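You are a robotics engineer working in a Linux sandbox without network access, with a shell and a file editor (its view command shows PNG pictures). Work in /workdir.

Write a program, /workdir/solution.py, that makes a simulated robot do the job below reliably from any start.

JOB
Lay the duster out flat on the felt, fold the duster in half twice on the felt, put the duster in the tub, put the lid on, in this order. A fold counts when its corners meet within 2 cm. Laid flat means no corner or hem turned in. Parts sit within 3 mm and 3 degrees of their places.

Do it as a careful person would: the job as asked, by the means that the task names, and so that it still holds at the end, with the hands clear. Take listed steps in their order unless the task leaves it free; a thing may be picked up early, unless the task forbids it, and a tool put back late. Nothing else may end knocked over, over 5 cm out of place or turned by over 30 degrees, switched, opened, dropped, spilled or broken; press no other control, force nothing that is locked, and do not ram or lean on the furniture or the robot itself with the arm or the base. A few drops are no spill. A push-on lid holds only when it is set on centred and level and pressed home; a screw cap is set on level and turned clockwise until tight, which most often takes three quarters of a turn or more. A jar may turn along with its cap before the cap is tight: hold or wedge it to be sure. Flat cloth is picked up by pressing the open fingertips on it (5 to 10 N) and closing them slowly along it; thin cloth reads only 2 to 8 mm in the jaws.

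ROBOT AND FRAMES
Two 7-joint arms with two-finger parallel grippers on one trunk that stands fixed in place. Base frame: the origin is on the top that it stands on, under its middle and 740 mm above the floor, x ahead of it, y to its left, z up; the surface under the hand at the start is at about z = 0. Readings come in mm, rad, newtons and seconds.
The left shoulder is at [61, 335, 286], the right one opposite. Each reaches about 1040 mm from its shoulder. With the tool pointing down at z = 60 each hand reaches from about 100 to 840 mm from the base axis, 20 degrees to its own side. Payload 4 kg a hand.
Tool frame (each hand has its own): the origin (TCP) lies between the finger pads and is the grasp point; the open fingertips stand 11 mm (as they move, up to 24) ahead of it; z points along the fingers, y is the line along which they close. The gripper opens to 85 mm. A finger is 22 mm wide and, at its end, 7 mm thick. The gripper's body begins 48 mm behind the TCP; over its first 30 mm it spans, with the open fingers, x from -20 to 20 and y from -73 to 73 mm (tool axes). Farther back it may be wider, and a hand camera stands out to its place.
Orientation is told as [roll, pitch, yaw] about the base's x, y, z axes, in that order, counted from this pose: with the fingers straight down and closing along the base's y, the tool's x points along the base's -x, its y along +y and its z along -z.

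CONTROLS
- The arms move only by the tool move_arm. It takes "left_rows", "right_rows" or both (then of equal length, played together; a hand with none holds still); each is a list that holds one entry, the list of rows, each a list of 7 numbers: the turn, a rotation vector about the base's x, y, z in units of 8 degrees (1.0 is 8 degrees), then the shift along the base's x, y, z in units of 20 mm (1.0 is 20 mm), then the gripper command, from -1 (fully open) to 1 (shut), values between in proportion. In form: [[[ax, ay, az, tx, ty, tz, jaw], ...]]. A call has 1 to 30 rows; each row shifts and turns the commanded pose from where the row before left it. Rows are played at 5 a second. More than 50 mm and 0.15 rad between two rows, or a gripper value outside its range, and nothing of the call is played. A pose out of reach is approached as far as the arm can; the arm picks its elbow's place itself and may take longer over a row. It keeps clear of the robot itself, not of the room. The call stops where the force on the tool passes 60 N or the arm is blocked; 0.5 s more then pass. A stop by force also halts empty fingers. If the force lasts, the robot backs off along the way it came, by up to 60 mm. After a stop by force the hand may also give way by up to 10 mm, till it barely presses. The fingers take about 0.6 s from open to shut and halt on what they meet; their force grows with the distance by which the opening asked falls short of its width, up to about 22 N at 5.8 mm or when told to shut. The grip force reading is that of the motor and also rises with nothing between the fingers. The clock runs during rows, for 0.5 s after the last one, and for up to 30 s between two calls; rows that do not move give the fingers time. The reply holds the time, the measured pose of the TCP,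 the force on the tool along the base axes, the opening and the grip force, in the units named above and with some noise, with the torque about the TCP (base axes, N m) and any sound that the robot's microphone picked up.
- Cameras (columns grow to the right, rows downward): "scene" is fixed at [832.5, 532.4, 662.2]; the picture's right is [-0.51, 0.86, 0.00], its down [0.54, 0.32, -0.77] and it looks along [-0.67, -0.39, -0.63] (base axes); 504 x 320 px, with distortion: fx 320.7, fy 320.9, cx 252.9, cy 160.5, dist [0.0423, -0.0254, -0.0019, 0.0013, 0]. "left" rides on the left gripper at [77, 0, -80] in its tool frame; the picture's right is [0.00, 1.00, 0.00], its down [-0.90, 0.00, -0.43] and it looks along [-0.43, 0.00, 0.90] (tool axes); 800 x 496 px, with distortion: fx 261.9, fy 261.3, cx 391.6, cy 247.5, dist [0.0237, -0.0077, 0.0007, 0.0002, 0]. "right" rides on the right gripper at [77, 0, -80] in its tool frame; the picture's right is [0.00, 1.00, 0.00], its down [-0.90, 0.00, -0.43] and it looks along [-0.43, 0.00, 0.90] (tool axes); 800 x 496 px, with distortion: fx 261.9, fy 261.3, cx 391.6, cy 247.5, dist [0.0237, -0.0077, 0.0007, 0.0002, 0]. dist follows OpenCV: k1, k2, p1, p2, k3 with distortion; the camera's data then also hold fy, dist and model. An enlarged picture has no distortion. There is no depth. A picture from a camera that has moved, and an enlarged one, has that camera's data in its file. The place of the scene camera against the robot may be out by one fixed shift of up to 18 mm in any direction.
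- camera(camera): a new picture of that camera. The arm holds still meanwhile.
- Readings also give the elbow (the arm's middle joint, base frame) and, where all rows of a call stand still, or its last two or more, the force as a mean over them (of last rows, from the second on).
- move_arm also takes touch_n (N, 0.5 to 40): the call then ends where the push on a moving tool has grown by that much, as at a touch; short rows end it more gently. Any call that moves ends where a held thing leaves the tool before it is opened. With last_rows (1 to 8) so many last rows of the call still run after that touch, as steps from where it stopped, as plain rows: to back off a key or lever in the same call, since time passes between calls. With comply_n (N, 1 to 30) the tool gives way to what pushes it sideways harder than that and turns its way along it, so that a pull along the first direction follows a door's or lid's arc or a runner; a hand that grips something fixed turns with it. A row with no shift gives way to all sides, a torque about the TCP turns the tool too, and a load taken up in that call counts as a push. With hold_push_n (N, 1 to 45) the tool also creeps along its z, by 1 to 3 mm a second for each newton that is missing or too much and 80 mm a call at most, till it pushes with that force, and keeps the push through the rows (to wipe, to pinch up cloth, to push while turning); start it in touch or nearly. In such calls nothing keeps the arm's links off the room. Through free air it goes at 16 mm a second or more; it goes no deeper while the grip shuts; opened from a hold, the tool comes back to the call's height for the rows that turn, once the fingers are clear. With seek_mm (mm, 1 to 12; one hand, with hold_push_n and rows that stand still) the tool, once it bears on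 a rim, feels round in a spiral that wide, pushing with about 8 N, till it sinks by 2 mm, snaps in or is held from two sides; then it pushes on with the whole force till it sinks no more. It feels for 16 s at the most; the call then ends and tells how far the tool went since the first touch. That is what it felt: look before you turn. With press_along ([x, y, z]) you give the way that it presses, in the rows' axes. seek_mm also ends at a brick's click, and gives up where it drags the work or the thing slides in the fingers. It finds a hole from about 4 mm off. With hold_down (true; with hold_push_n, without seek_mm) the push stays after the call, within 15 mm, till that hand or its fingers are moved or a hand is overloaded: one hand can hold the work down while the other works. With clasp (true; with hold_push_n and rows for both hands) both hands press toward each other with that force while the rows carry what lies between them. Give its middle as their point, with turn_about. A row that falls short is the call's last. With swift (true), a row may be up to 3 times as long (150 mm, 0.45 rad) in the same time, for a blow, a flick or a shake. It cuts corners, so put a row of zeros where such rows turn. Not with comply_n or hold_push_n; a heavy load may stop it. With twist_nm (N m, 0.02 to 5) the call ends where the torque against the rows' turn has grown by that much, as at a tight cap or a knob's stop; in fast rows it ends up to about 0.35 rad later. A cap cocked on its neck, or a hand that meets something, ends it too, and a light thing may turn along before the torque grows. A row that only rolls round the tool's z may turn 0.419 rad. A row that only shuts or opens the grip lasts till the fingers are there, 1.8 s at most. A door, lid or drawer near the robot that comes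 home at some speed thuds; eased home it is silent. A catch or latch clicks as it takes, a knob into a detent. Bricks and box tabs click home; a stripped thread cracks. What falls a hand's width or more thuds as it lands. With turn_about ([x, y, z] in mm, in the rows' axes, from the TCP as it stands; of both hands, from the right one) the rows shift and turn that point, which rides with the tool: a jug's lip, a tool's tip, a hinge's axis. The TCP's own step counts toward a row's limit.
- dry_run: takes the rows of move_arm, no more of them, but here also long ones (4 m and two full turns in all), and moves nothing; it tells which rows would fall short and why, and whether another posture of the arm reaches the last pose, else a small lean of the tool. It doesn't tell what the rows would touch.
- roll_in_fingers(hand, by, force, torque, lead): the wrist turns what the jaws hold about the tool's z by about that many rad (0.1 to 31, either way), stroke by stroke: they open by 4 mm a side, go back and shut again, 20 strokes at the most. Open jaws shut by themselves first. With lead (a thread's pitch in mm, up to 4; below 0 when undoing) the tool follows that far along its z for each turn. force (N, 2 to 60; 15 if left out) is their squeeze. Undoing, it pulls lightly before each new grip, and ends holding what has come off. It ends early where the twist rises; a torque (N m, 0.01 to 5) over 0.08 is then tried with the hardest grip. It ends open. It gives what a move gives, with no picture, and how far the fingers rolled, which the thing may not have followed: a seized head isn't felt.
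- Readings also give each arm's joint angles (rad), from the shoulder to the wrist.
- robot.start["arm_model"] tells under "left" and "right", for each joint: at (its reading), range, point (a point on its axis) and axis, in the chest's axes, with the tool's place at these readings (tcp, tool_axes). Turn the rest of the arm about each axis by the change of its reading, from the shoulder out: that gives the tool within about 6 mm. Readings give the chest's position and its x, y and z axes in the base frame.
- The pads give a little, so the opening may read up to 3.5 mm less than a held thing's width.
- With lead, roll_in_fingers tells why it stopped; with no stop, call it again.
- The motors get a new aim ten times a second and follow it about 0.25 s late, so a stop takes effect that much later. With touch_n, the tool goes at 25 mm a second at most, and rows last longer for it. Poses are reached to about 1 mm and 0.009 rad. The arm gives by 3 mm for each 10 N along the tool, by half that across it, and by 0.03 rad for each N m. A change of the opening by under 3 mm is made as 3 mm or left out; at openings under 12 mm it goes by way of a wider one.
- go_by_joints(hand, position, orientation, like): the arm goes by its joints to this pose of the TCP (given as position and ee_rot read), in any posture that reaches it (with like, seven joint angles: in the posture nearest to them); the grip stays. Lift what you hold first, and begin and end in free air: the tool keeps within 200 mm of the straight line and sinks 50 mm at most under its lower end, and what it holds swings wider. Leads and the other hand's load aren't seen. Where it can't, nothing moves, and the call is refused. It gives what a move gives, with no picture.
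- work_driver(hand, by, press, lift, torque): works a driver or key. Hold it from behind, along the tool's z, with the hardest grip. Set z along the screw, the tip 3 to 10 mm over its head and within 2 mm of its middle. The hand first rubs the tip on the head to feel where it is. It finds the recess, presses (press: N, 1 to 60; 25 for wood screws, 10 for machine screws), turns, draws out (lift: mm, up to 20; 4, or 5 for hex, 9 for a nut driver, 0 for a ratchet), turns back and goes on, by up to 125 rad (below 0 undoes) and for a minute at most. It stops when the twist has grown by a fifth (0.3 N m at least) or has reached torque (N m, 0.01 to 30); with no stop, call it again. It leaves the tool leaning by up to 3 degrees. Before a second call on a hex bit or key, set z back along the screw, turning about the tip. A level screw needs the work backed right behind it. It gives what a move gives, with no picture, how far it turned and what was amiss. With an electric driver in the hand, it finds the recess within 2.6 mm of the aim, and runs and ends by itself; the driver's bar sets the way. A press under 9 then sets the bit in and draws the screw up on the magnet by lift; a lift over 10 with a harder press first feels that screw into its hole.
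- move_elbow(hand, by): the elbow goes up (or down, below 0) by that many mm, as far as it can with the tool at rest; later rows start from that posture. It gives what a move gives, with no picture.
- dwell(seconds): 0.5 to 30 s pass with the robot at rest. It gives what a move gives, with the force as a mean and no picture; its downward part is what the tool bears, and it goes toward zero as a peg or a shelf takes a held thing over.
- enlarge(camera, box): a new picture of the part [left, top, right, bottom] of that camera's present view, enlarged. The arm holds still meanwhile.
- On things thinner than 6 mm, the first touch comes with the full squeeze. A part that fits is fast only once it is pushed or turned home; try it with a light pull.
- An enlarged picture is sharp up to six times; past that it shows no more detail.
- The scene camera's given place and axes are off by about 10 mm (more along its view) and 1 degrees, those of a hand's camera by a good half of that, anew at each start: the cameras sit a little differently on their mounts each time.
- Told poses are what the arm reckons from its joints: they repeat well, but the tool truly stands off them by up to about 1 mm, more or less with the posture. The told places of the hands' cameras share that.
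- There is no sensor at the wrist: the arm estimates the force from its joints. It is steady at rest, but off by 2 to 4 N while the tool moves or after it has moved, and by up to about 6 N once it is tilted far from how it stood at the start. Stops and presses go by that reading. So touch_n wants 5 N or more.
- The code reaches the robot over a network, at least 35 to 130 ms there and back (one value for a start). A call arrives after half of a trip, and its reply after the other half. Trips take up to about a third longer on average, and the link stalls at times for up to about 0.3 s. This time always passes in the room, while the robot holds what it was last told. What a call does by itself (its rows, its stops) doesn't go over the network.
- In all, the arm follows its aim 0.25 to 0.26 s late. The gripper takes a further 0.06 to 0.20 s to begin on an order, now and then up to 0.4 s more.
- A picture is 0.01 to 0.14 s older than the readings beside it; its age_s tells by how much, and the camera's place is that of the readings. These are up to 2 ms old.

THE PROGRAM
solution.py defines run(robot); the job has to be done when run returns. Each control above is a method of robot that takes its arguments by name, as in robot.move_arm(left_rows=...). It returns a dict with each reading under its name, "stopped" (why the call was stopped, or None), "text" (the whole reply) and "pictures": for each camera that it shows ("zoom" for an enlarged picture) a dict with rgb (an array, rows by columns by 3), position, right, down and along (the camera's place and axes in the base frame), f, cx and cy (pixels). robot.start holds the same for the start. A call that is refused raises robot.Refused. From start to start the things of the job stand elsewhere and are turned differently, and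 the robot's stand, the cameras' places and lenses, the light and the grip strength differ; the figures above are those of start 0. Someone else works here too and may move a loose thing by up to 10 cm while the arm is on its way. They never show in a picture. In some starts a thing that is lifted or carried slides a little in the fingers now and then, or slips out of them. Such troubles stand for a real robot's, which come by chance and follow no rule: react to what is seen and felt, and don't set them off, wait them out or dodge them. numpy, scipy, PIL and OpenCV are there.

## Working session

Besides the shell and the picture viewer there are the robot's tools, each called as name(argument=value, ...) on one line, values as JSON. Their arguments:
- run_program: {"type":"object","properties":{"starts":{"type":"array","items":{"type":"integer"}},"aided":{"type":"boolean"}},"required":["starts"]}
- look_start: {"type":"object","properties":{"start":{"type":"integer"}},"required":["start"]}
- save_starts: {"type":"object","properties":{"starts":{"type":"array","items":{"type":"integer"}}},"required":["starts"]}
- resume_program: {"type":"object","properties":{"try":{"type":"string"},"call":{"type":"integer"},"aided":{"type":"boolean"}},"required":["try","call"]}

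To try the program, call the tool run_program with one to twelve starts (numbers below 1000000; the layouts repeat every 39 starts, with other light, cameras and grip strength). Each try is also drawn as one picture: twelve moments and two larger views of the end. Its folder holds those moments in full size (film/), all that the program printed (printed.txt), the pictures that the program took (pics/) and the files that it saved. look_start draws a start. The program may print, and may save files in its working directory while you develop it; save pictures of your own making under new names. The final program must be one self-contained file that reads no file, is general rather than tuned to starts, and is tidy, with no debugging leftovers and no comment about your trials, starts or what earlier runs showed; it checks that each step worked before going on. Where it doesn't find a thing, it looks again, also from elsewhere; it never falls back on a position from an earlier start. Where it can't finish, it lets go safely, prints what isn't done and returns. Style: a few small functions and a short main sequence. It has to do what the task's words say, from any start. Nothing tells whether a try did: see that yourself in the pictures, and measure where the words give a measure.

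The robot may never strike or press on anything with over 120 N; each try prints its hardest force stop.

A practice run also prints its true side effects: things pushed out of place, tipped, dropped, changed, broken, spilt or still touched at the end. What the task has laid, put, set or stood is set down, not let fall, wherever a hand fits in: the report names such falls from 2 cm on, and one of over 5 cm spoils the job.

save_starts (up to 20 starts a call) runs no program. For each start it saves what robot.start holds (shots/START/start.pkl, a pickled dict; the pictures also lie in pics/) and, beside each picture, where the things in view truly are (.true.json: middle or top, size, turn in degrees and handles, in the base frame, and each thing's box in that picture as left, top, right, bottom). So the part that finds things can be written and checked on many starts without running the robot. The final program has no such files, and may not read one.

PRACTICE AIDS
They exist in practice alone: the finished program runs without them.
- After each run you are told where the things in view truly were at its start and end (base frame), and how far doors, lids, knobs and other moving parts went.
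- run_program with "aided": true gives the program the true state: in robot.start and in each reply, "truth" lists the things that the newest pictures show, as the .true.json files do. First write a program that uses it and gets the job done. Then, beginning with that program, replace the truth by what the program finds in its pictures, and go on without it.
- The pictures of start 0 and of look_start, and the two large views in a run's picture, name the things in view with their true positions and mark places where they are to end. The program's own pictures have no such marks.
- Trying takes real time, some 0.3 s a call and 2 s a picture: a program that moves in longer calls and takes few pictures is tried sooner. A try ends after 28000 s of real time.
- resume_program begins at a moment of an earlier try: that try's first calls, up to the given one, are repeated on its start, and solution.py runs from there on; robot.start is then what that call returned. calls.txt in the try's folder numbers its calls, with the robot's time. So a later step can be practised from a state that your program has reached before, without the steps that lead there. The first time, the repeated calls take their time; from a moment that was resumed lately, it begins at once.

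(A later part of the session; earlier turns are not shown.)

```bash
cd /workdir; cat src/a_head.py src/c_motion.py src/d_bench.py
```

```text
"""Spread the duster on the felt, fold it twice, put it in the tub and put the lid on.

Places and directions on the table are complex numbers (x + iy, mm, base frame); angles are in rad.
"""
from collections import namedtuple
from contextlib import suppress
from itertools import permutations, product

import cv2
import numpy as np
from scipy.ndimage import gaussian_filter1d, maximum_filter1d
from scipy.optimize import least_squares
from scipy.spatial.transform import Rotation

Square = namedtuple('Square', 'at axis side')
Kind = namedtuple('Kind', 'name side top edge_colour')  # edge_colour: RGB mix that rises on leaving it
Pose = namedtuple('Pose', 'at z yaw lean')  # of the shut fingertips; lean points the way they slant
Grip = namedtuple('Grip', 'at inward')  # middle between the open fingers; the line they close along
Corner = namedtuple('Corner', 'at inward angle blunt index')
Lay = namedtuple('Lay', 'length run behind spots')  # what hangs; how far it is drawn; hands to its middle; (cost, middle, way)s
Move = namedtuple('Move', 'grips ahead lay')  # ahead points from the cloth to the side that it is held by

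FELT = Kind('felt', 420, 0, (1, 0, -1))
TUB = Kind('tub', 190, 50, (0, 0, -1))
FULL_TUB = TUB._replace(name='tub with the duster')
LID = Kind('lid', 192, 10, (2, -2, 0))
SEATED_LID = LID._replace(top=53)
DUSTER_SIDE = 297
FELT_TO_WALL = 540
PATIENCE = 2400  # seconds for the work on the duster
QUARTERS = 1j ** np.arange(4)

HANDS = ('left', 'right')
OTHER = {'left': 'right', 'right': 'left'}
SHOULDER = {'left': 61 + 335j, 'right': 61 - 335j}
SHOULDER_Z, UPPER_ARM, FOREARM, WRIST_TO_TIP, TCP_TO_TIP, OPEN = 286, 421, 314, 333, 24, 85
MAST = -12 + 0j


class Hitch(Exception):
    """A step went wrong in a way that another try may mend."""


def unit(v):
    return v / abs(v)


def along(v, direction):
    return (v * np.conj(direction)).real


def xyz(at, z):
    return np.stack(np.broadcast_arrays(np.real(at), np.imag(at), z), -1).astype(float)


def grid(centre, half, step, axis=1):
    line = np.arange(-half, half + step / 2, step)
    return centre + axis * (line[None, :] + 1j * line[:, None])


def outside(square, points):
    """How far the points lie outside the square; below zero inside it."""
    local = (points - square.at) / square.axis
    return np.maximum(abs(local.real), abs(local.imag)) - square.side / 2


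# ---------------------------------------------------------------- arms

# Balls (x, y, height over the fingertips, radius) that cover a hand with its camera.
HAND_BALLS = np.array([(0, y * side, z, r) for y, z, r in ((20, 12, 10), (32, 50, 18), (44, 85, 20)) for side in (1, -1)]
                      + [(0, 0, z, 42) for z in (115, 165, 220, 275, 333)]
                      + [(-77, 0, 112, 24), (36, 0, 130, 22), (-60, 20, 195, 30), (-60, -20, 195, 30)], float)
MAST_BALLS = np.array([(-10, 0, 30, 46), (35, 0, 90, 26), (-20, 0, 90, 30), (-70, 0, 90, 26), (-110, 0, 90, 26)]
                      + [(-15 - 0.27 * z, 0, 100 + z, 20) for z in range(30, 700, 45)], float)
BASE_BALLS = np.array([(60, y, z, 48) for y in (330, -330) for z in range(30, 320, 55)], float)
JOINT_7_SENSE = {'left': -1, 'right': 1}
ANY_LEAN = [0j] + [size * np.exp(1j * way) for size in np.arange(0.15, 0.95, 0.15) for way in np.arange(12) * np.pi / 6]
SIDE_LEAN = 0.12 * np.array([0, 1, -1, 2, -2, 3, -3, 4, -4, 5, -5])
OUT = 14  # the cost from which a pose or a plan is not tried


def tilt(lean):
    return Rotation.from_rotvec([lean.imag, -lean.real, 0])


def attitude(pose):
    return tilt(complex(pose.lean)) * Rotation.from_rotvec([0, 0, pose.yaw])


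def backed_off(pose, distance):
    x, y, z = attitude(pose).apply([0, 0, distance])
    return pose._replace(at=pose.at + complex(x, y), z=pose.z + z)


def raised(poses, by):
    return {hand: pose._replace(z=pose.z + by) for hand, pose in poses.items()}


def between(a, b, share):
    return Pose(*(p + (q - p) * share for p, q in zip(a, b)))


def distance(a, b):
    return np.hypot(abs(b.at - a.at), b.z - a.z)


def bearing(hand, at):
    return np.angle(at - SHOULDER[hand])


def wound(hand, at, yaw):
    """The same yaw, wound so that it lies in the last joint's range."""
    return bearing(hand, at) - (bearing(hand, at) - yaw) % (2 * np.pi)


def arm_balls(hand, pose):
    """Balls that cover the hand and the arm with its elbow up, and how far the posture nears the arm's limits."""
    turn = attitude(pose).as_matrix()
    tip, shoulder = xyz(pose.at, pose.z), xyz(SHOULDER[hand], SHOULDER_Z)
    wrist = tip + turn[:, 2] * WRIST_TO_TIP
    out, span = complex(*(wrist - shoulder)[:2]), np.linalg.norm(wrist - shoulder)
    rise = np.arctan2(wrist[2] - SHOULDER_Z, abs(out)) + np.arccos(
        np.clip((span ** 2 + UPPER_ARM ** 2 - FOREARM ** 2) / (2 * span * UPPER_ARM), -1, 1))
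    elbow = shoulder + UPPER_ARM * xyz(unit(out) * np.cos(rise), np.sin(rise))
    bend = np.arccos((elbow - wrist) @ turn[:, 2] / np.linalg.norm(elbow - wrist))
    excess = [(span - 700) / 10, (320 - span) / 15, (bend - 1.85) / 0.06, (-UPPER_ARM * np.cos(rise) - 40) / 25,
              (abs(pose.yaw - np.angle(out) + np.pi) - 2.2) / 0.2, (abs(np.angle(out)) - 2.4) / 0.2]
    links = np.vstack([np.linspace(wrist, elbow, 6)[1:], np.linspace(elbow, shoulder, 7)[1:-1]])
    hand_part = np.c_[tip + HAND_BALLS[:, :3] @ turn.T, HAND_BALLS[:, 3]]
    return np.vstack([hand_part, np.c_[links, np.full(len(links), 46)]]), excess


def gap(a, b):
    return (np.linalg.norm(a[:, None, :3] - b[None, :, :3], axis=2) - a[:, None, 3] - b[None, :, 3]).min()


def crowding(poses):
    """The cost of the two arms being near each other or crossed."""
    if len(poses) < 2:
        return 0
    balls = [arm_balls(hand, pose)[0] for hand, pose in poses.items()]
    for arm in balls:
        arm[len(HAND_BALLS):, 3] += 20
    ways = {hand: pose.at - SHOULDER[hand] for hand, pose in poses.items()}
    crossed = all(along(SHOULDER[OTHER[hand]] - SHOULDER[hand], 1j * way) * along(poses[OTHER[hand]].at - SHOULDER[hand], 1j * way) < 0
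                  for hand, way in ways.items())
    return max(0, (25 - gap(*balls)) / 7) ** 2 + 8 * crossed


class Arms:
    """Moves the hands along paths: lists of {hand: Pose}."""

    def __init__(self, robot):
        self.robot, self.state = robot, robot.start
        self.jaws = {hand: OPEN for hand in HANDS}

    def pose(self, hand):
        turn = Rotation.from_euler('xyz', self.state[hand + '_ee_rot'])
        down = turn.apply([0, 0, -1])
        x, y, z = self.state[hand + '_position'] + TCP_TO_TIP * down
        lean = complex(*down[:2]) / np.sinc(np.arccos(np.clip(-down[2], -1, 1)) / np.pi)
        yaw = (tilt(lean).inv() * turn).as_rotvec()[2]
        near = bearing(hand, complex(x, y)) - np.pi + JOINT_7_SENSE[hand] * self.state[hand + '_joint angles'][6]
        return Pose(complex(x, y), z, near + np.angle(np.exp(1j * (yaw - near))), lean)

    def poses(self, hands=HANDS):
        return {hand: self.pose(hand) for hand in hands}

    def holds(self, hand):
        return self.jaws[hand] == 0 and self.state[hand + '_opening'] > 0.5

    def rows(self, path, step, turn):
        now, rows = self.poses({hand for stop in path for hand in stop}), {}
        for stop in path:
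            goals = {**now, **stop}
            count = max(max(distance(a, b) / step, (abs(b.yaw - a.yaw) + abs(b.lean - a.lean)) / turn)
                        for a, b in zip(now.values(), goals.values()))
            for hand in now:
                poses = [between(now[hand], goals[hand], share) for share in np.linspace(0, 1, int(count) + 2)]
                places = np.array([xyz(*backed_off(pose, TCP_TO_TIP)[:2]) for pose in poses])
                turns = [(attitude(b) * attitude(a).inv()).as_rotvec(degrees=True) for a, b in zip(poses, poses[1:])]
                rows.setdefault(hand, []).extend(
                    np.r_[t / 8, shift / 20, 1 - 2 * self.jaws[hand] / OPEN].tolist() for t, shift in zip(turns, np.diff(places, axis=0)))
            now = goals
        return rows

    def can_follow(self, path):
        for coarse in (1, 2, 4, 8):
            rows = self.rows(path, 120 * coarse, 0.5 * coarse)
            if max(map(len, rows.values())) <= 30:
                break
        try:
            reply = self.robot.dry_run(**{hand + '_rows': [some] for hand, some in rows.items()})
        except self.robot.Refused:
            return False
        return not any('fall short' in key for key in reply)

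    def play(self, rows, **options):
        """Plays the rows; tells why they were stopped, if they were."""
        for first in range(0, max(map(len, rows.values())), 30):
            self.state = self.robot.move_arm(**{hand + '_rows': [some[first:first + 30]] for hand, some in rows.items()}, **options)
            if self.state['stopped']:
                return self.state['stopped']

    def follow(self, path, step=40):
        """Follows the path to its end; cloth that only settles in the fingers does not end it."""
        holders = [hand for hand in HANDS if self.holds(hand)]
        stopped = self.play(self.rows(path, step, 0.14))
        if not all(map(self.holds, holders)):
            raise Hitch('the duster slipped out of the fingers')
        if stopped and holders and 'left the tool' in stopped:
            hand = holders[0]
            now, stops = self.pose(hand), [stop[hand] for stop in path if hand in stop]
            detours = [distance(a, now) + distance(now, b) - distance(a, b) for a, b in zip(stops, stops[1:])] + [10]
            return self.follow(path[(np.argmin(detours) + 1) % len(detours):], step)
        for hand, goal in path[-1].items():
            pose = self.pose(hand)
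            if stopped or abs(pose.at - goal.at) > 8 or abs(pose.z - goal.z) > 15 or abs(pose.yaw - goal.yaw) > 0.1:
                raise Hitch(f'the {hand} hand did not get there: {stopped}')

    def feel(self, path, step, force):
        """Follows the path until a hand feels this force; tells whether it did."""
        return bool(self.play(self.rows(path, step, 0.14), touch_n=force))

    def set_jaws(self, hands, opening):
        self.jaws.update({hand: opening for hand in hands})
        self.play({hand: [[0] * 6 + [1 - 2 * opening / OPEN]] * 2 for hand in hands})

    def rub(self, shifts, opening, force, settle):
        """Slowly sets the jaws while each hand shifts as given; with a force, the fingertips press down meanwhile."""
        change = max(abs(self.jaws[hand] - opening) for hand in shifts)
        rows, count = {}, int(change // 4.5) + 1 if change else 8
        for hand, shift in shifts.items():
            widths = np.r_[[self.jaws[hand]] * settle, np.linspace(self.jaws[hand], opening, count + 1)[1:], [opening] * 2]
            steps = np.r_[[0] * settle, [shift / count] * count, 0, 0] + 0.12 * (-1) ** np.arange(len(widths))
            rows[hand] = [[0, 0, 0, s.real / 20, s.imag / 20, 0, 1 - 2 * w / OPEN] for s, w in zip(steps + 0j, widths)]
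            self.jaws[hand] = opening
        self.play(rows, **{'hold_push_n': force} if force else {})

    def right_elbows(self, hands):
        for hand in hands:
            wrist = backed_off(self.pose(hand), WRIST_TO_TIP).at
            elbow = complex(*self.state[hand + '_elbow'][:2])
            if abs(along(elbow - SHOULDER[hand], 1j * unit(wrist - SHOULDER[hand]))) > 90:
                try:
                    self.state = self.robot.move_elbow(hand=hand, by=150)
                except self.robot.Refused:
                    pass


def air_way(hand, start, goal, height, swing):
    """Up to the height, across and down. Across is straight, or a swing round the shoulder at this share of the reach."""
    a, b = (pose._replace(z=max(pose.z, height)) for pose in (start, goal))
    way = [between(a, b, share) for share in np.linspace(0, 1, 4)]
    if swing:
        arc = np.exp(np.linspace(np.log(a.at - SHOULDER[hand]), np.log(b.at - SHOULDER[hand]), 4)) * [1, swing, swing, 1]
        way = [pose._replace(at=SHOULDER[hand] + at) for pose, at in zip(way, arc)]
    return way + [goal]


def air_paths(now, goals):
    """Paths through the air, the plainest first: the hands together, then one after the other."""
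    for orders in ([None], list(permutations(goals)) * (len(goals) > 1)):
        for swings, height, order in product(product((0, 1, 0.65), repeat=len(goals)), (130, 300), orders):
            legs = {hand: air_way(hand, now[hand], goals[hand], height, swing) for hand, swing in zip(goals, swings)}
            yield [{hand: pose} for hand in order for pose in legs[hand]] if order else [dict(zip(legs, stop)) for stop in zip(*legs.values())]


# ---------------------------------------------------------------- the workplace

class Bench:
    """What is known of the table and the things on it, and the hands that work there."""

    def __init__(self, robot):
        self.robot, self.arms = robot, Arms(robot)
        self.random = np.random.default_rng(0)
        self.mounts, self.creeps, self.last_held, self.hitches = {}, {}, [], 0
        self.felt = self.tub = self.lid = self.wall = self.duster = self.middle = self.view = self.drape = self.hem = None

    def has_time(self):
        self.arms.state = self.robot.dwell(seconds=0.5)
        return self.arms.state['t'] < PATIENCE

    def strain(self, hand, pose):
        """The cost of a pose, from the arm's limits and from nearness to things; 0 is easy."""
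        balls, excess = arm_balls(hand, pose)
        at, z, radius = balls[:, 0] + 1j * balls[:, 1], balls[:, 2], balls[:, 3]
        gaps = [gap(balls, MAST_BALLS) - 10, gap(balls[:len(HAND_BALLS)], BASE_BALLS) - 10, (z - radius)[4:].min(),
                FELT_TO_WALL - 50 - (along(at - self.felt.at, self.wall) + radius).max()]
        for thing, top in ((self.tub, TUB.top), (self.lid, LID.top)):
            if thing and outside(thing, pose.at) > -55:
                gaps.append((np.hypot(np.maximum(outside(thing, at), 0), np.maximum(z - top, 0)) - radius).min() - 14)
        return sum(max(0, e) ** 2 for e in excess + [(12 - g) / 5 for g in gaps])

    def stance(self, hand, pose, leans=ANY_LEAN, back=0):
        """(cost, pose) for the easiest of these leans, added to the pose's own and then backed off along the tool."""
        best = np.inf, pose
        for lean in leans:
            if abs(lean) ** 2 * 6 >= best[0]:
                break
            leant = backed_off(pose._replace(lean=pose.lean + lean), back)
            best = min(best, (abs(lean) ** 2 * 6 + self.strain(hand, leant), leant), key=cost_of)
        return best

    def trouble(self, path):
        """The worst strain and crowding on the way along the path."""
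        now, worst = self.arms.poses(), 0
        for stop in path:
            goal = {**now, **stop}
            for share in (0.34, 0.67, 1) if goal != now else ():
                poses = {hand: between(now[hand], goal[hand], share) for hand in HANDS}
                worst = max(worst, crowding(poses) + sum(self.strain(hand, poses[hand]) for hand in stop))
            now = goal
        return worst

    def travel(self, goals):
        """Takes the hands through the air to these poses, by a way that is clear of the room and the robot."""
        now, found = self.arms.poses(), []
        if max(self.strain(hand, goal) for hand, goal in goals.items()) > 2 * OUT:
            raise Hitch('there is no room for the arm')
        bound = max(crowding({**now, **ends}) + sum(self.strain(hand, ends[hand]) for hand in goals) for ends in (now, goals))
        for path in air_paths(now, goals):
            cost = self.trouble(path) - bound
            if cost > 1:
                found.append((cost, path))
            elif self.arms.can_follow(path):
                break
        else:
            path = next((path for cost, path in sorted(found, key=cost_of)[:5] if cost < OUT and self.arms.can_follow(path)), None)
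            if not path:
                raise Hitch('no clear way for the ' + ' and '.join(goals) + ' arm')
        self.arms.follow(path)
        self.arms.right_elbows(goals)

    def resting(self, hand, busy):
        """A pose for this hand that is out of the way of the other one's poses."""
        now, taken = self.arms.pose(hand), np.vstack([arm_balls(OTHER[hand], pose)[0] for pose in busy])

        def cost(pose):
            strain = max(self.strain(hand, stop) for stop in air_way(hand, now, pose, 130, 1)[1:])
            apart = gap(arm_balls(hand, pose)[0], taken)
            return strain + abs(pose.at - now.at) / 300 - min(abs(pose.at - busy[0].at), 450) / 60 - min(apart, 150) / 15
        places = SHOULDER[hand] + 380 * np.exp(1j * np.radians(np.arange(-105, 106, 15)))
        return min([Pose(at, 230, bearing(hand, at) - np.pi, 0j) for at in places] + [now] * int(now.z > 150), key=cost)

    def go(self, goals, then=()):
        """Takes hands to their goals, and an idle hand out of the way of these and of the path that follows."""
        for idle in set(HANDS) - set(goals):
            rest = self.resting(idle, [stop[OTHER[idle]] for stop in (goals, *then)])
            if rest != self.arms.pose(idle):
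                goals = {**goals, idle: rest}
        try:
            self.travel(goals)
        except Hitch:
            self.make_room(goals)
            self.travel(goals)

    def make_room(self, goals):
        """Takes the empty hands apart; one that finds no clear way makes a short step to where it is less cramped."""
        for hand in [hand for hand in HANDS * 2 if not self.arms.holds(hand)]:
            now, other = self.arms.pose(hand), OTHER[hand]
            try:
                self.travel({hand: self.resting(hand, [self.arms.pose(other), goals.get(other, self.arms.pose(other))])})
            except Hitch:
                steps = [now._replace(at=now.at + 80 * way, z=max(now.z, 100)) for way in np.exp(1j * np.pi / 4 * np.arange(8))]
                steps.sort(key=lambda step: self.trouble([{hand: step}]) + self.strain(hand, step) - abs(step.at - self.arms.pose(other).at) / 50)
                for step in steps[:3]:
                    if self.arms.can_follow([{hand: step}]):
                        self.arms.follow([{hand: step}], 20)
                        break

    def outlooks(self, at, back, hands=HANDS, axis=None):
        """(cost, hand, pose) for looking down on a place, the best first."""
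        found = []
        for hand, way in product(hands, (axis or self.felt.axis) * QUARTERS):
            yaw = wound(hand, at, np.angle(way))
            cost, pose = self.stance(hand, Pose(at + way * (300 - back) / 3.5, 0, yaw, 0j), back=back)
            x, y, _ = attitude(pose).apply([-77, 0, 104])
            cost += (abs(pose.at + complex(x, y) - at) / 80) ** 2 + abs(yaw - self.arms.pose(hand).yaw) / 4
            found.append((cost + abs(at - SHOULDER[hand]) / 500 + (hand not in self.mounts), hand, pose))
        return sorted(found, key=cost_of)

    def picture(self, camera, close=False):
        if close:
            picture = self.robot.enlarge(camera=camera, box=[140, 0, 660, 322])['pictures']['zoom']
        else:
            picture = self.robot.camera(camera=camera)['pictures'][camera]
        return View(picture, self.mounts.get(camera, np.zeros(6)))

    def view_from(self, outlooks, close=True):
        """A picture from the first of these outlooks that a hand gets to."""
        for _, hand, pose in outlooks[:4]:
            self.arms.jaws[hand] = OPEN
            try:
                self.go({hand: pose})
            except Hitch:
                continue
            self.view = self.picture(hand, close)
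            return self.view
        raise Hitch('no hand gets to look there')

    def all_views(self):
        return [self.picture(camera) for camera in ('scene',) + HANDS]

    def calibrate(self, hand):
        """Finds the felt exactly, and how the hand's camera sits on its mount, from views of the felt's edges."""
        views, outlooks = [], self.outlooks(self.felt.at, 380, [hand])
        ordered = sorted(outlooks[:3], key=lambda outlook: outlook[2].yaw)
        if abs(ordered[0][2].yaw - self.arms.pose(hand).yaw) > abs(ordered[-1][2].yaw - self.arms.pose(hand).yaw):
            ordered.reverse()
        for outlook in ordered:
            try:
                views.append(self.view_from([outlook], close=False))
            except Hitch:
                continue
        felt = len(views) > 1 and search(views, FELT, self.felt.at, 120)
        felt = felt and refine(views, FELT, felt, calibrate=True)
        if not felt:
            raise Hitch('the felt is not seen from above')
        self.felt, self.mounts[hand] = felt, views[0].mount
        return views

    def look_down(self, at, back, axis=None):
        """A close view of the place from above, by a calibrated camera."""
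        hand = self.outlooks(at, back, axis=axis)[0][1]
        if hand not in self.mounts:
            self.calibrate(hand)
        return self.view_from(self.outlooks(at, back, [hand], axis))

    def measure(self, kind, guess):
        """The tub's or the lid's exact place, looked for near the guess and then all over the table."""
        for _ in range(4):
            if guess:
                view = self.look_down(guess.at, 235 + kind.top, guess.axis)
                seen = search([view], kind, guess.at, 130)
                exact = seen and abs(seen.at - guess.at) < 30 and refine([view], kind, seen)
                if exact and abs(exact.side - kind.side) < 9:
                    return exact
            guess = guess and seen or search(self.all_views(), kind, self.felt.at, 550)
        raise Hitch(f'the {kind.name} is not to be seen')

    def keep_track(self, view):
        """Measures the tub or the lid anew if the view shows it away from its place."""
        for name, kind in (('tub', TUB), ('lid', LID)):
            if strayed(view, kind, getattr(self, name)):
                with suppress(Hitch):
                    setattr(self, name, self.measure(kind, getattr(self, name)))
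                    plan_lays(self)

    def outline(self):
        """The duster's outline from above; it is looked for where it was last and then all over the table."""
        for _ in range(5):
            ring = duster_ring([self.look_down(self.duster, 300)], self.duster, 330, 1.2, self.felt, self.tub)
            if ring is not None and abs(ring.mean() - self.duster) < 70:
                self.duster = ring.mean()
                self.keep_track(self.view)
                return ring
            if ring is None:
                ring = duster_ring(self.all_views(), self.felt.at, 650, 4, self.felt, self.tub)
            self.duster = self.felt.at + 300 * self.random.normal(size=2) @ [1, 1j] if ring is None else ring.mean()
        raise Hitch('the duster is not to be seen')


def cost_of(entry):
    return entry[0]


def survey(bench):
    """Looks for the things, and where one is missed, again with the cameras higher up and turned."""
    for turn in (0.6, -0.6, 1.2, 0):
        try:
            return find_things(bench)
        except Hitch:
            bench.arms.play(bench.arms.rows([{hand: pose._replace(z=330, yaw=bearing(hand, pose.at) - np.pi + turn)
                                              for hand, pose in bench.arms.poses().items()}], 40, 0.14))
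    find_things(bench)


def find_things(bench):
    """Finds the felt, the wall, the tub, the lid and the duster."""
    views = bench.all_views()
    felt = bench.felt = search(views, FELT, 300, 700)
    if not felt:
        raise Hitch('the felt is not to be seen')
    tub, lid = search(views, TUB, felt.at, 450), search(views, LID, felt.at, 550)
    # The felt lies at the table's front edge, so nothing stands beyond that side; the wall is opposite.
    standing = np.array([MAST, *SHOULDER.values()] + [thing.at for thing in (tub, lid) if thing]) - felt.at
    bench.wall = -min(felt.axis * QUARTERS, key=lambda way: along(standing, way).max())
    views += bench.calibrate(bench.outlooks((tub or felt).at, 285)[0][1])
    bench.tub = bench.measure(TUB, tub)
    bench.lid = bench.measure(LID, search(views, LID, felt.at, 550))
    ring = duster_ring(views, felt.at, 650, 4, bench.felt, bench.tub)
    bench.duster = felt.at if ring is None else ring.mean()
    plan_lays(bench)
```

```bash
cd /workdir; cat src/e_cloth.py
```

```text
# ---------------------------------------------------------------- pinching and laying cloth

def middle_of(poses):
    return np.mean([pose.at for pose in poses.values()])


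def stances(bench, poses):
    """(cost, poses) with the leans that the arms need; near the table a hand's two fingers stay level."""
    cost, leant = 0, {}
    for hand, pose in poses.items():
        way, inward = np.exp(1j * pose.yaw), middle_of(poses) - pose.at
        splay = way * along(inward, way) / (abs(inward) + 1) * max(0, 100 - abs(inward)) / 800
        strain, leant[hand] = bench.stance(hand, pose._replace(lean=pose.lean + splay), ANY_LEAN if pose.z > 40 else SIDE_LEAN * way)
        cost += strain
    return cost + crowding(leant), leant


def touching(poses):
    """The poses shifted so that the lower edges of leaning fingertips touch where their middles were."""
    return {hand: pose._replace(at=pose.at + 9 * pose.lean / max(abs(pose.lean), 0.2)) for hand, pose in poses.items()}


def pinch_stances(bench, grips):
    """(cost, poses) for every way to share the grips out among the hands, the best first."""
    found = []
    for hands, sides in product(permutations(HANDS, len(grips)), product((1j, -1j), repeat=len(grips))):
        cost, poses = stances(bench, {hand: Pose(grip.at, 0, wound(hand, grip.at, np.angle(grip.inward * side)), 0j)
                                      for hand, grip, side in zip(hands, grips, sides)})
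        found.append((cost, touching(poses)))
    return sorted(found, key=cost_of)


def clutter(bench, points, overhang=-20):
    """The cost of cloth lying at these points, off the felt or against other things."""
    gaps = [overhang - outside(bench.felt, points), FELT.side / 2 + along(points - bench.felt.at, bench.wall),
            outside(bench.tub, points) - 20, outside(bench.lid, points) - 12]
    gaps += [abs(points - post) - 66 for post in (MAST, *SHOULDER.values())]
    return sum((max(0, -gap.min()) / 11) ** 2 for gap in gaps)


def rectangle(length, width):
    ring = np.exp(2j * np.pi * np.arange(48) / 48)
    ring /= np.maximum(abs(ring.real), abs(ring.imag))
    return (ring.real * length + 1j * ring.imag * width) / 2


def lay_plans(bench, held, ahead, lay, limit=OUT):
    """(cost, way, path) for hanging the cloth over a spot's far end (4 stops) and drawing it down; the best first."""
    middle, height, plans = middle_of(held), max(pose.z for pose in held.values()), []
    high = lay.length + 50
    for spot_cost, centre, way in lay.spots:
        end, turn = centre + way * lay.behind, np.angle(way / ahead)
        across = end - way * lay.run - middle
        stops = [(middle + across * share, turn * share, max(z * high, min(height, high)))
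                 for share, z in ((0, 0.45), (0.3, 0.9), (0.65, 1), (1, 1))]
        stops += [(end + way * s, turn, z) for s, z in ((15 - lay.run, lay.length + 22), (130 - lay.run, lay.length - 35),
                                                        (-lay.length / 2 + 8, lay.length / 2 - 5), (-15, 32), (10, 14), (0, 2))]
        base, worst, path = spot_cost + abs(turn) / 3 + abs(across) / 800, 0, []
        for at, angle, z in reversed(stops):
            if base + worst >= limit:
                break
            cost, poses = stances(bench, {hand: Pose(at + (pose.at - middle) * np.exp(1j * angle), z, pose.yaw + angle, 0j)
                                          for hand, pose in held.items()})
            worst, path = max(worst, cost), [poses] + path
        if base + worst < limit:
            plans.append((base + worst, way, path))
            limit = min(limit, base + worst + 2)
    return sorted(plans, key=cost_of)


def best_move(bench, moves):
    """Of (cost, move)s the one that costs least with the arms' strain, its pinching poses and the path after them.

    After hitches the choice is left more and more to chance, so that they are not repeated."""
    limit, best = min(moves, key=cost_of)[0] + 3 * OUT, None
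    for doubt, move in sorted(moves, key=cost_of):
        for cost, poses in pinch_stances(bench, move.grips) if doubt < limit else ():
            base = doubt + cost / 2 + bench.random.uniform(0, 0.6 + 3 * min(bench.hitches, 5))
            if cost < OUT and base < limit:
                for lay_cost, _, path in lay_plans(bench, poses, move.ahead, move.lay, min(OUT, 2 * (limit - base)))[:1]:
                    limit, best = base + lay_cost / 2, (move, poses, path)
    if not best:
        raise Hitch('the duster lies out of reach')
    return best


def hover(bench, poses, widths, then, ring=None):
    """Takes the open fingers over their places; with a ring, sees that the duster still lies so."""
    bench.arms.jaws.update(zip(poses, widths))
    bench.go({hand: backed_off(pose, 70) for hand, pose in poses.items()}, then)
    for hand, pose in poses.items() if ring is not None and bench.hitches < 2 else ():
        if not still_there(bench.picture(hand), ring, pose.at, 11 if hand in bench.mounts else 24):
            raise Hitch('the duster has been moved')


def touch_down(bench, poses):
    bench.arms.follow([{hand: backed_off(pose, 22) for hand, pose in poses.items()}], 20)
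    bench.arms.feel([{hand: backed_off(pose, 1) for hand, pose in poses.items()}], 5, 7)


def pinch(bench, poses, force, creeps=(0, 0)):
    """Presses the hovering fingers on the cloth and shuts them, each hand creeping as given; a miss is tried farther in."""
    arms, width = bench.arms, max(bench.arms.jaws[hand] for hand in poses)
    touch_down(bench, poses)
    arms.rub(dict(zip(poses, creeps)), 0, force, 6)
    for (hand, pose), creep in zip(poses.items(), creeps):
        if creep and not arms.holds(hand):
            deeper = {hand: pose._replace(at=pose.at + 12 * unit(creep))}
            arms.follow([{hand: backed_off(arms.pose(hand), 25)}], 20)
            arms.jaws[hand] = width
            touch_down(bench, deeper)
            arms.rub({hand: creep}, 0, force + 2, 6)
    bench.creeps = {hand: creep / np.exp(1j * poses[hand].yaw) for hand, creep in zip(poses, creeps)}
    if not all(map(arms.holds, poses)):
        wipe_off(bench, width + 6)
        raise Hitch('the pinch took nothing')


def try_hold(bench, hands, width):
    """Lifts the pinched cloth a little, and lays it back if a hand turns out to have lost it."""
    arms, down = bench.arms, bench.arms.poses(hands)
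    arms.play(arms.rows([raised(down, 35)] * 3, 12, 0.14))
    if not all(map(arms.holds, hands)):
        arms.play(arms.rows([raised(down, 3)], 12, 0.14))
        wipe_off(bench, width + 6)
        raise Hitch('the pinch did not hold')


def hang(bench, hands, ahead, lay):
    """Carries the cloth to where it hangs ready to be laid; returns the way that it will be drawn and that path."""
    for _, way, path in lay_plans(bench, bench.arms.poses(hands), ahead, lay, 2 * OUT)[:6]:
        if bench.arms.can_follow(path):
            bench.arms.follow(path[:4])
            bench.arms.right_elbows(hands)
            bench.duster = middle_of(path[-1]) - way * lay.behind
            return way, path[4:]
    raise Hitch('there is no way to lay the duster from this hold')


def wipe_off(bench, width):
    """Lets go of a pinch on the table: the fingers press and wipe back the way they crept as they open."""
    arms = bench.arms
    held = arms.poses(bench.creeps)
    bench.last_held = [pose.at for pose in held.values()]
    arms.rub({hand: -1.47 * bench.creeps[hand] * np.exp(1j * pose.yaw) for hand, pose in held.items()}, width, 5, 3)
    arms.follow([raised(arms.poses(held), 70)], 25)


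def set_down(bench):
    """After a hitch: one hand lowers what is still held, on the felt if it can; then the hands let go and rise."""
    arms = bench.arms
    bench.hitches += 1
    high = [hand for hand in HANDS if arms.holds(hand) and arms.pose(hand).z > 40]
    if high:
        hand = min(high, key=lambda hand: abs(bench.middle - SHOULDER[hand]))
        arms.set_jaws([OTHER[hand]], 45)
        with suppress(Hitch):
            yaw = bearing(hand, bench.middle) - bearing(hand, arms.pose(hand).at) + arms.pose(hand).yaw
            bench.go({hand: bench.stance(hand, Pose(bench.middle, 60, yaw, 0j))[1]})
        arms.feel([{hand: arms.pose(hand)._replace(z=10)}], 20, 10)
        bench.duster = arms.pose(hand).at
    for hand in HANDS:
        arms.set_jaws([hand], max(arms.jaws[hand], 45))
    for hand in HANDS:
        if arms.pose(hand).z < 90:
            arms.play(arms.rows([{hand: backed_off(arms.pose(hand), 90 - arms.pose(hand).z)}], 25, 0.14))


def felt_spots(bench, length, width, onward):
    """The best (cost, middle, way)s for cloth of this size on the felt; onward(middle, way) costs the next step."""
    spots, shape = [], rectangle(length, width)
    room = (FELT.side - width) / 2 - 12
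    for way in bench.felt.axis * np.exp(2j * np.pi * np.arange(24) / 24):
        fits = sorted([(clutter(bench, middle + way * shape) + abs(middle - bench.middle) / 400, middle)
                       for middle in grid(bench.felt.at, room, room / 4, bench.felt.axis).ravel()], key=cost_of)
        spots += [(cost, middle, way) for cost, middle in fits if cost < fits[0][0] + 1]
    spots = sorted(spots, key=cost_of)
    spots = [spot for spot in spots if spot[0] < spots[0][0] + 4]
    spots = sorted([(cost + onward(middle, way), middle, way) for cost, middle, way in spots[::len(spots) // 150 + 1]], key=cost_of)
    kept = []
    for cost, middle, way in spots:
        if not any(abs(way - other) < 0.3 and abs(middle - near) < 45 for _, near, other in kept):
            kept.append((cost - spots[0][0], middle, way))
    return kept[:16]


# ---------------------------------------------------------------- spreading the duster

CORNER_WIDTH, CREASE_WIDTH = 38, 46
GRIP_TURNS = ((0, 0), (2.5, 0.7), (2.5, -0.7))  # (doubt, turn of the fingers from a corner's diagonal)s


def corner_grip(corner, turn=0):
    return Grip(corner.at + corner.inward * np.clip(29 - corner.blunt, 18, 27), corner.inward * np.exp(1j * turn))


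def plan_lays(bench):
    """Plans how the duster is laid on the felt, from a hem or from one corner, so that two hands reach it afterwards."""
    def two_hands(middle, outwards, size):
        return pinch_stances(bench, [Grip(middle + size * out, -out) for out in outwards])[0][0] / 2

    def onward(middle, way):
        costs = (extra + two_hands(middle, hem * unit(1 + np.array([1j, -1j])), 178) for extra, hem in ((0, -way), (1, 1j * way), (1, -1j * way)))
        tail, over_edge = next(costs), max(0, along(bench.felt.at - middle + 236 * way, bench.wall) - 150) / 50
        return over_edge + (tail if tail < 1.5 else min(tail, *costs))
    bench.middle = bench.felt.at
    bench.hem = Lay(266, 350, 114, felt_spots(bench, DUSTER_SIDE, DUSTER_SIDE, onward))
    bench.middle = middle = bench.hem.spots[0][1]
    kite = np.r_[np.linspace(-250, 200, 12), 100j, -100j]
    drapes = [(clutter(bench, middle + way * kite, 30) / 2 + min(two_hands(middle, (way, -way), 160), 6), middle, way)
              for way in bench.felt.axis * np.exp(2j * np.pi * np.arange(12) / 12)]
    bench.drape = Lay(380, 440, 165, sorted(drapes, key=cost_of))


def falseness(corner):
    """How little this looks like one of the duster's own corners, lying open."""
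    return min(max((corner.angle - np.pi / 2) / 0.25, (np.pi / 2 - corner.angle) / 0.8) + max(0, corner.blunt - 3) / 4, 4)


def spreading_moves(ring, drape, hem, last_held):
    """(doubt, move)s: two corners for two hands, best those of one hem; else any point of the outline for one hand."""
    corners, moves = corners_of(ring), []
    for a, b in permutations(corners, 2):
        length, ahead = abs(b.at - a.at), -1j * unit(b.at - a.at)
        beyond = along(ring - a.at, ahead)
        if length > 150 and beyond.max() < 25 - beyond.min():
            lesser, greater = sorted(map(falseness, (a, b)))
            doubt = lesser + greater / 2 + max(0, 285 - length) / 50 + 1.5 * (length > 325) + beyond.max() / 25
            doubt += sum(abs(corner.at - at) < 75 for corner in (a, b) for at in last_held) ** 2 * (len(last_held) - 1) * 0.6
            moves += [(doubt + one + other, Move([corner_grip(a, turn), corner_grip(b, other_turn)], ahead, hem))
                      for (one, turn), (other, other_turn) in product(GRIP_TURNS, repeat=2)]
    for corner in corners:
        moves.append((11 + falseness(corner) - abs(corner.at - ring.mean()) / 150, Move([corner_grip(corner)], -corner.inward, drape)))
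    for point, inward in zip(ring[::25], 1j * unit(np.roll(ring, -8) - np.roll(ring, 8))[::25]):
        moves.append((15, Move([Grip(point + 24 * inward, inward)], -inward, drape)))
    return moves


def stretch(bench, sure):
    """Draws the hands apart until the cloth between them is taut: by a little where it is sure to be a whole hem."""
    arms = bench.arms

    def apart(by):
        held = arms.poses()
        return [{hand: pose._replace(at=pose.at + by / 2 * unit(pose.at - middle_of(held))) for hand, pose in held.items()}]

    def span():
        return abs(arms.pose('left').at - arms.pose('right').at)
    arms.follow(apart(np.clip(234 - span(), 5, 12) if sure else 4), 3)
    if not sure and arms.feel(apart(max(266 - span(), 4)), 2, 3.5):
        arms.follow(apart(-5))


def spread(bench, ring, moves):
    """One round of lifting the duster and laying it down again."""
    nearly_flat = area(ring) > 0.89 * DUSTER_SIDE ** 2
    move, poses, path = best_move(bench, moves)
    hands = list(poses)
    hover(bench, poses, [CORNER_WIDTH] * 2, path, ring if nearly_flat else None)
    pinch(bench, poses, 7, [grip.inward * (CORNER_WIDTH / 2 - 2) for grip in move.grips])
    try_hold(bench, hands, CORNER_WIDTH)
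    way, path = hang(bench, hands, move.ahead, move.lay)
    if len(hands) == 2:
        stretch(bench, nearly_flat and abs(move.grips[0].at - move.grips[1].at) > 238)
        _, path = hang(bench, hands, way, move.lay)
    bench.arms.follow(path[:3], 25)
    bench.arms.right_elbows(hands)
    bench.arms.follow(path[3:], 25)
    wipe_off(bench, CORNER_WIDTH + 6)


def smooth(bench, ring):
    """Presses on both ends of each slack hem that two hands reach, and pulls it straight."""
    arms, quad = bench.arms, quad_of(ring)
    spots = quad + 26 * unit(ring.mean() - quad)
    for ends, slack in zip(zip(spots, np.roll(spots, -1)), DUSTER_SIDE - abs(np.roll(quad, -1) - quad)):
        way = unit(ends[1] - ends[0])
        cost, poses = min((stances(bench, {hand: Pose(at, 0, wound(hand, at, np.angle(way * turn)), 0j) for hand, at, turn in zip(hands, ends, turns)})
                           for hands, turns in product(permutations(HANDS), product(QUARTERS, repeat=2))), key=cost_of)
        if slack > 6 and cost < OUT / 2:
            hover(bench, poses, (0, 0), ())
            touch_down(bench, poses)
            arms.rub(dict(zip(poses, np.array([-1, 1]) * way * min(7 + slack / 2, 22))), 0, 6, 4)
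            arms.follow([raised(arms.poses(), 60)], 25)


def turned_in(ring):
    """The corners of the open duster that have no point; each with its place if it had one."""
    quad, found = quad_of(ring), []
    for index, (before, corner, after) in enumerate(zip(np.roll(quad, 1), quad, np.roll(quad, -1))):
        inward = unit(unit(before - corner) + unit(after - corner))
        depth = along(ring - corner, inward)
        if depth.min() > 10 or np.ptp(along(ring[depth < depth.min() + 8], 1j * inward)) > 31:
            found.append(Corner(corner, inward, np.pi / 2, depth.min(), index))
    return found


def sweep_out(bench, ring, corner):
    """Pins the cloth behind a corner with one finger, while the other skims outward and opens what lies folded on top."""
    arms, width = bench.arms, np.clip(2 * corner.blunt + 12, 38, 80)
    cost, poses = pinch_stances(bench, [Grip(corner.at + corner.inward * (width + 6), corner.inward)])[0]
    if cost < OUT:
        poses = {hand: pose._replace(lean=pose.lean - 0.04 * corner.inward) for hand, pose in poses.items()}
        hover(bench, poses, [0], ())
        touch_down(bench, poses)
        arms.rub({hand: -corner.inward * width / 2 for hand in poses}, width, 5, 4)
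        arms.follow([raised(arms.poses(poses), 70)], 25)


def turn_over(bench, ring, corner):
    """Lifts the duster by its sides, away from this corner, and lays it on its face: what was tucked under is on top."""
    moves, lay = [], Lay(212, 296, 63, bench.hem.spots)
    for first in (corner.index + 1, corner.index + 2):
        a, b, c, d = np.roll(quad_of(ring), -first)
        across, ways = unit(b - a), (unit(d - a), unit(c - b))
        grips = [Grip(a + 80 * ways[0] + 18 * across, ways[0]), Grip(b + 80 * ways[1] - 18 * across, ways[1])]
        moves.append((0, Move(grips, unit(sum(ways)), lay)))
    move, poses, path = best_move(bench, moves)
    hover(bench, poses, [CREASE_WIDTH] * 2, path, ring)
    pinch(bench, poses, 7)
    try_hold(bench, HANDS, CREASE_WIDTH)
    path = hang(bench, HANDS, move.ahead, lay)[1]
    bench.arms.follow(path[:-2] + [raised(path[-1], 9)], 25)
    release_crease(bench)


def release_crease(bench):
    bench.last_held = [pose.at for pose in bench.arms.poses().values()]
    bench.arms.set_jaws(HANDS, 18)
    bench.arms.follow([raised(bench.arms.poses(), 70)], 25)


def lies_open(bench, ring, share):
    """Whether the duster lies on the felt as a square that covers this share of its full size."""
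    quad = quad_of(ring)
    return (area(ring) > share * DUSTER_SIDE ** 2 and outside(bench.felt, ring).max() < 8
            and abs(quad - np.roll(quad, 1)).min() > share * DUSTER_SIDE)


def lies_flat(bench, ring):
    """Whether the duster lies fully open on the felt, with four pointed corners and straight hems."""
    return (lies_open(bench, ring, 0.945) and outside(bench.felt, ring).max() < 0 and not turned_in(ring)
            and all(stray < 12 for _, _, stray in sides_of(ring, corners_of(ring))))


def sweep_corners(bench, ring, corners):
    for corner in corners:
        sweep_out(bench, ring, corner)
    return bench.outline() if corners else ring


def tidy(bench, ring):
    """Opens the corners of the open duster and straightens its hems; returns its outline then."""
    for _ in range(2):
        ring = sweep_corners(bench, ring, turned_in(ring))
        if not lies_open(bench, ring, 0.86) or any(corner.blunt > 13 for corner in turned_in(ring)):
            break
        smooth(bench, ring)
        ring = bench.outline()
        if lies_flat(bench, ring) or not lies_open(bench, ring, 0.93):
            break
    return ring


def untuck(bench, ring):
    """Turns the duster over, opens the corners at its far end and lays it out from there."""
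    def far(at):
        return min(abs(at - held) for held in bench.last_held) > 120
    turn_over(bench, ring, max(turned_in(ring), key=lambda corner: corner.blunt))
    ring = bench.outline()
    ring = sweep_corners(bench, ring, [corner for corner in turned_in(ring) if far(corner.at)])
    spread(bench, ring, [(doubt + 6 * sum(not far(grip.at) for grip in move.grips), move)
                         for doubt, move in spreading_moves(ring, bench.drape, bench.hem, [])])


def flatten(bench, ring):
    """Lays the duster out, beginning with this outline, until it lies flat; returns its outline then."""
    untidy = 0
    while bench.has_time():
        try:
            ring = bench.outline() if ring is None else ring
            if lies_open(bench, ring, 0.86) and bench.hitches < 2:
                ring = tidy(bench, ring)
                if lies_flat(bench, ring):
                    return ring
            tucked = lies_open(bench, ring, 0.84) and bool(turned_in(ring))
            untidy += tucked
            if tucked and untidy % 2 == 0:
                untuck(bench, ring)
            else:
                crowded = 6 * bench.hitches * (outside(bench.felt, ring.mean()) > 0)
                spread(bench, ring, [(doubt + crowded * len(move.grips), move)
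                                     for doubt, move in spreading_moves(ring, bench.drape, bench.hem, bench.last_held)])
            bench.hitches = 0
        except Hitch:
            set_down(bench)
        ring = None
    raise Hitch('the duster does not come to lie flat')
```

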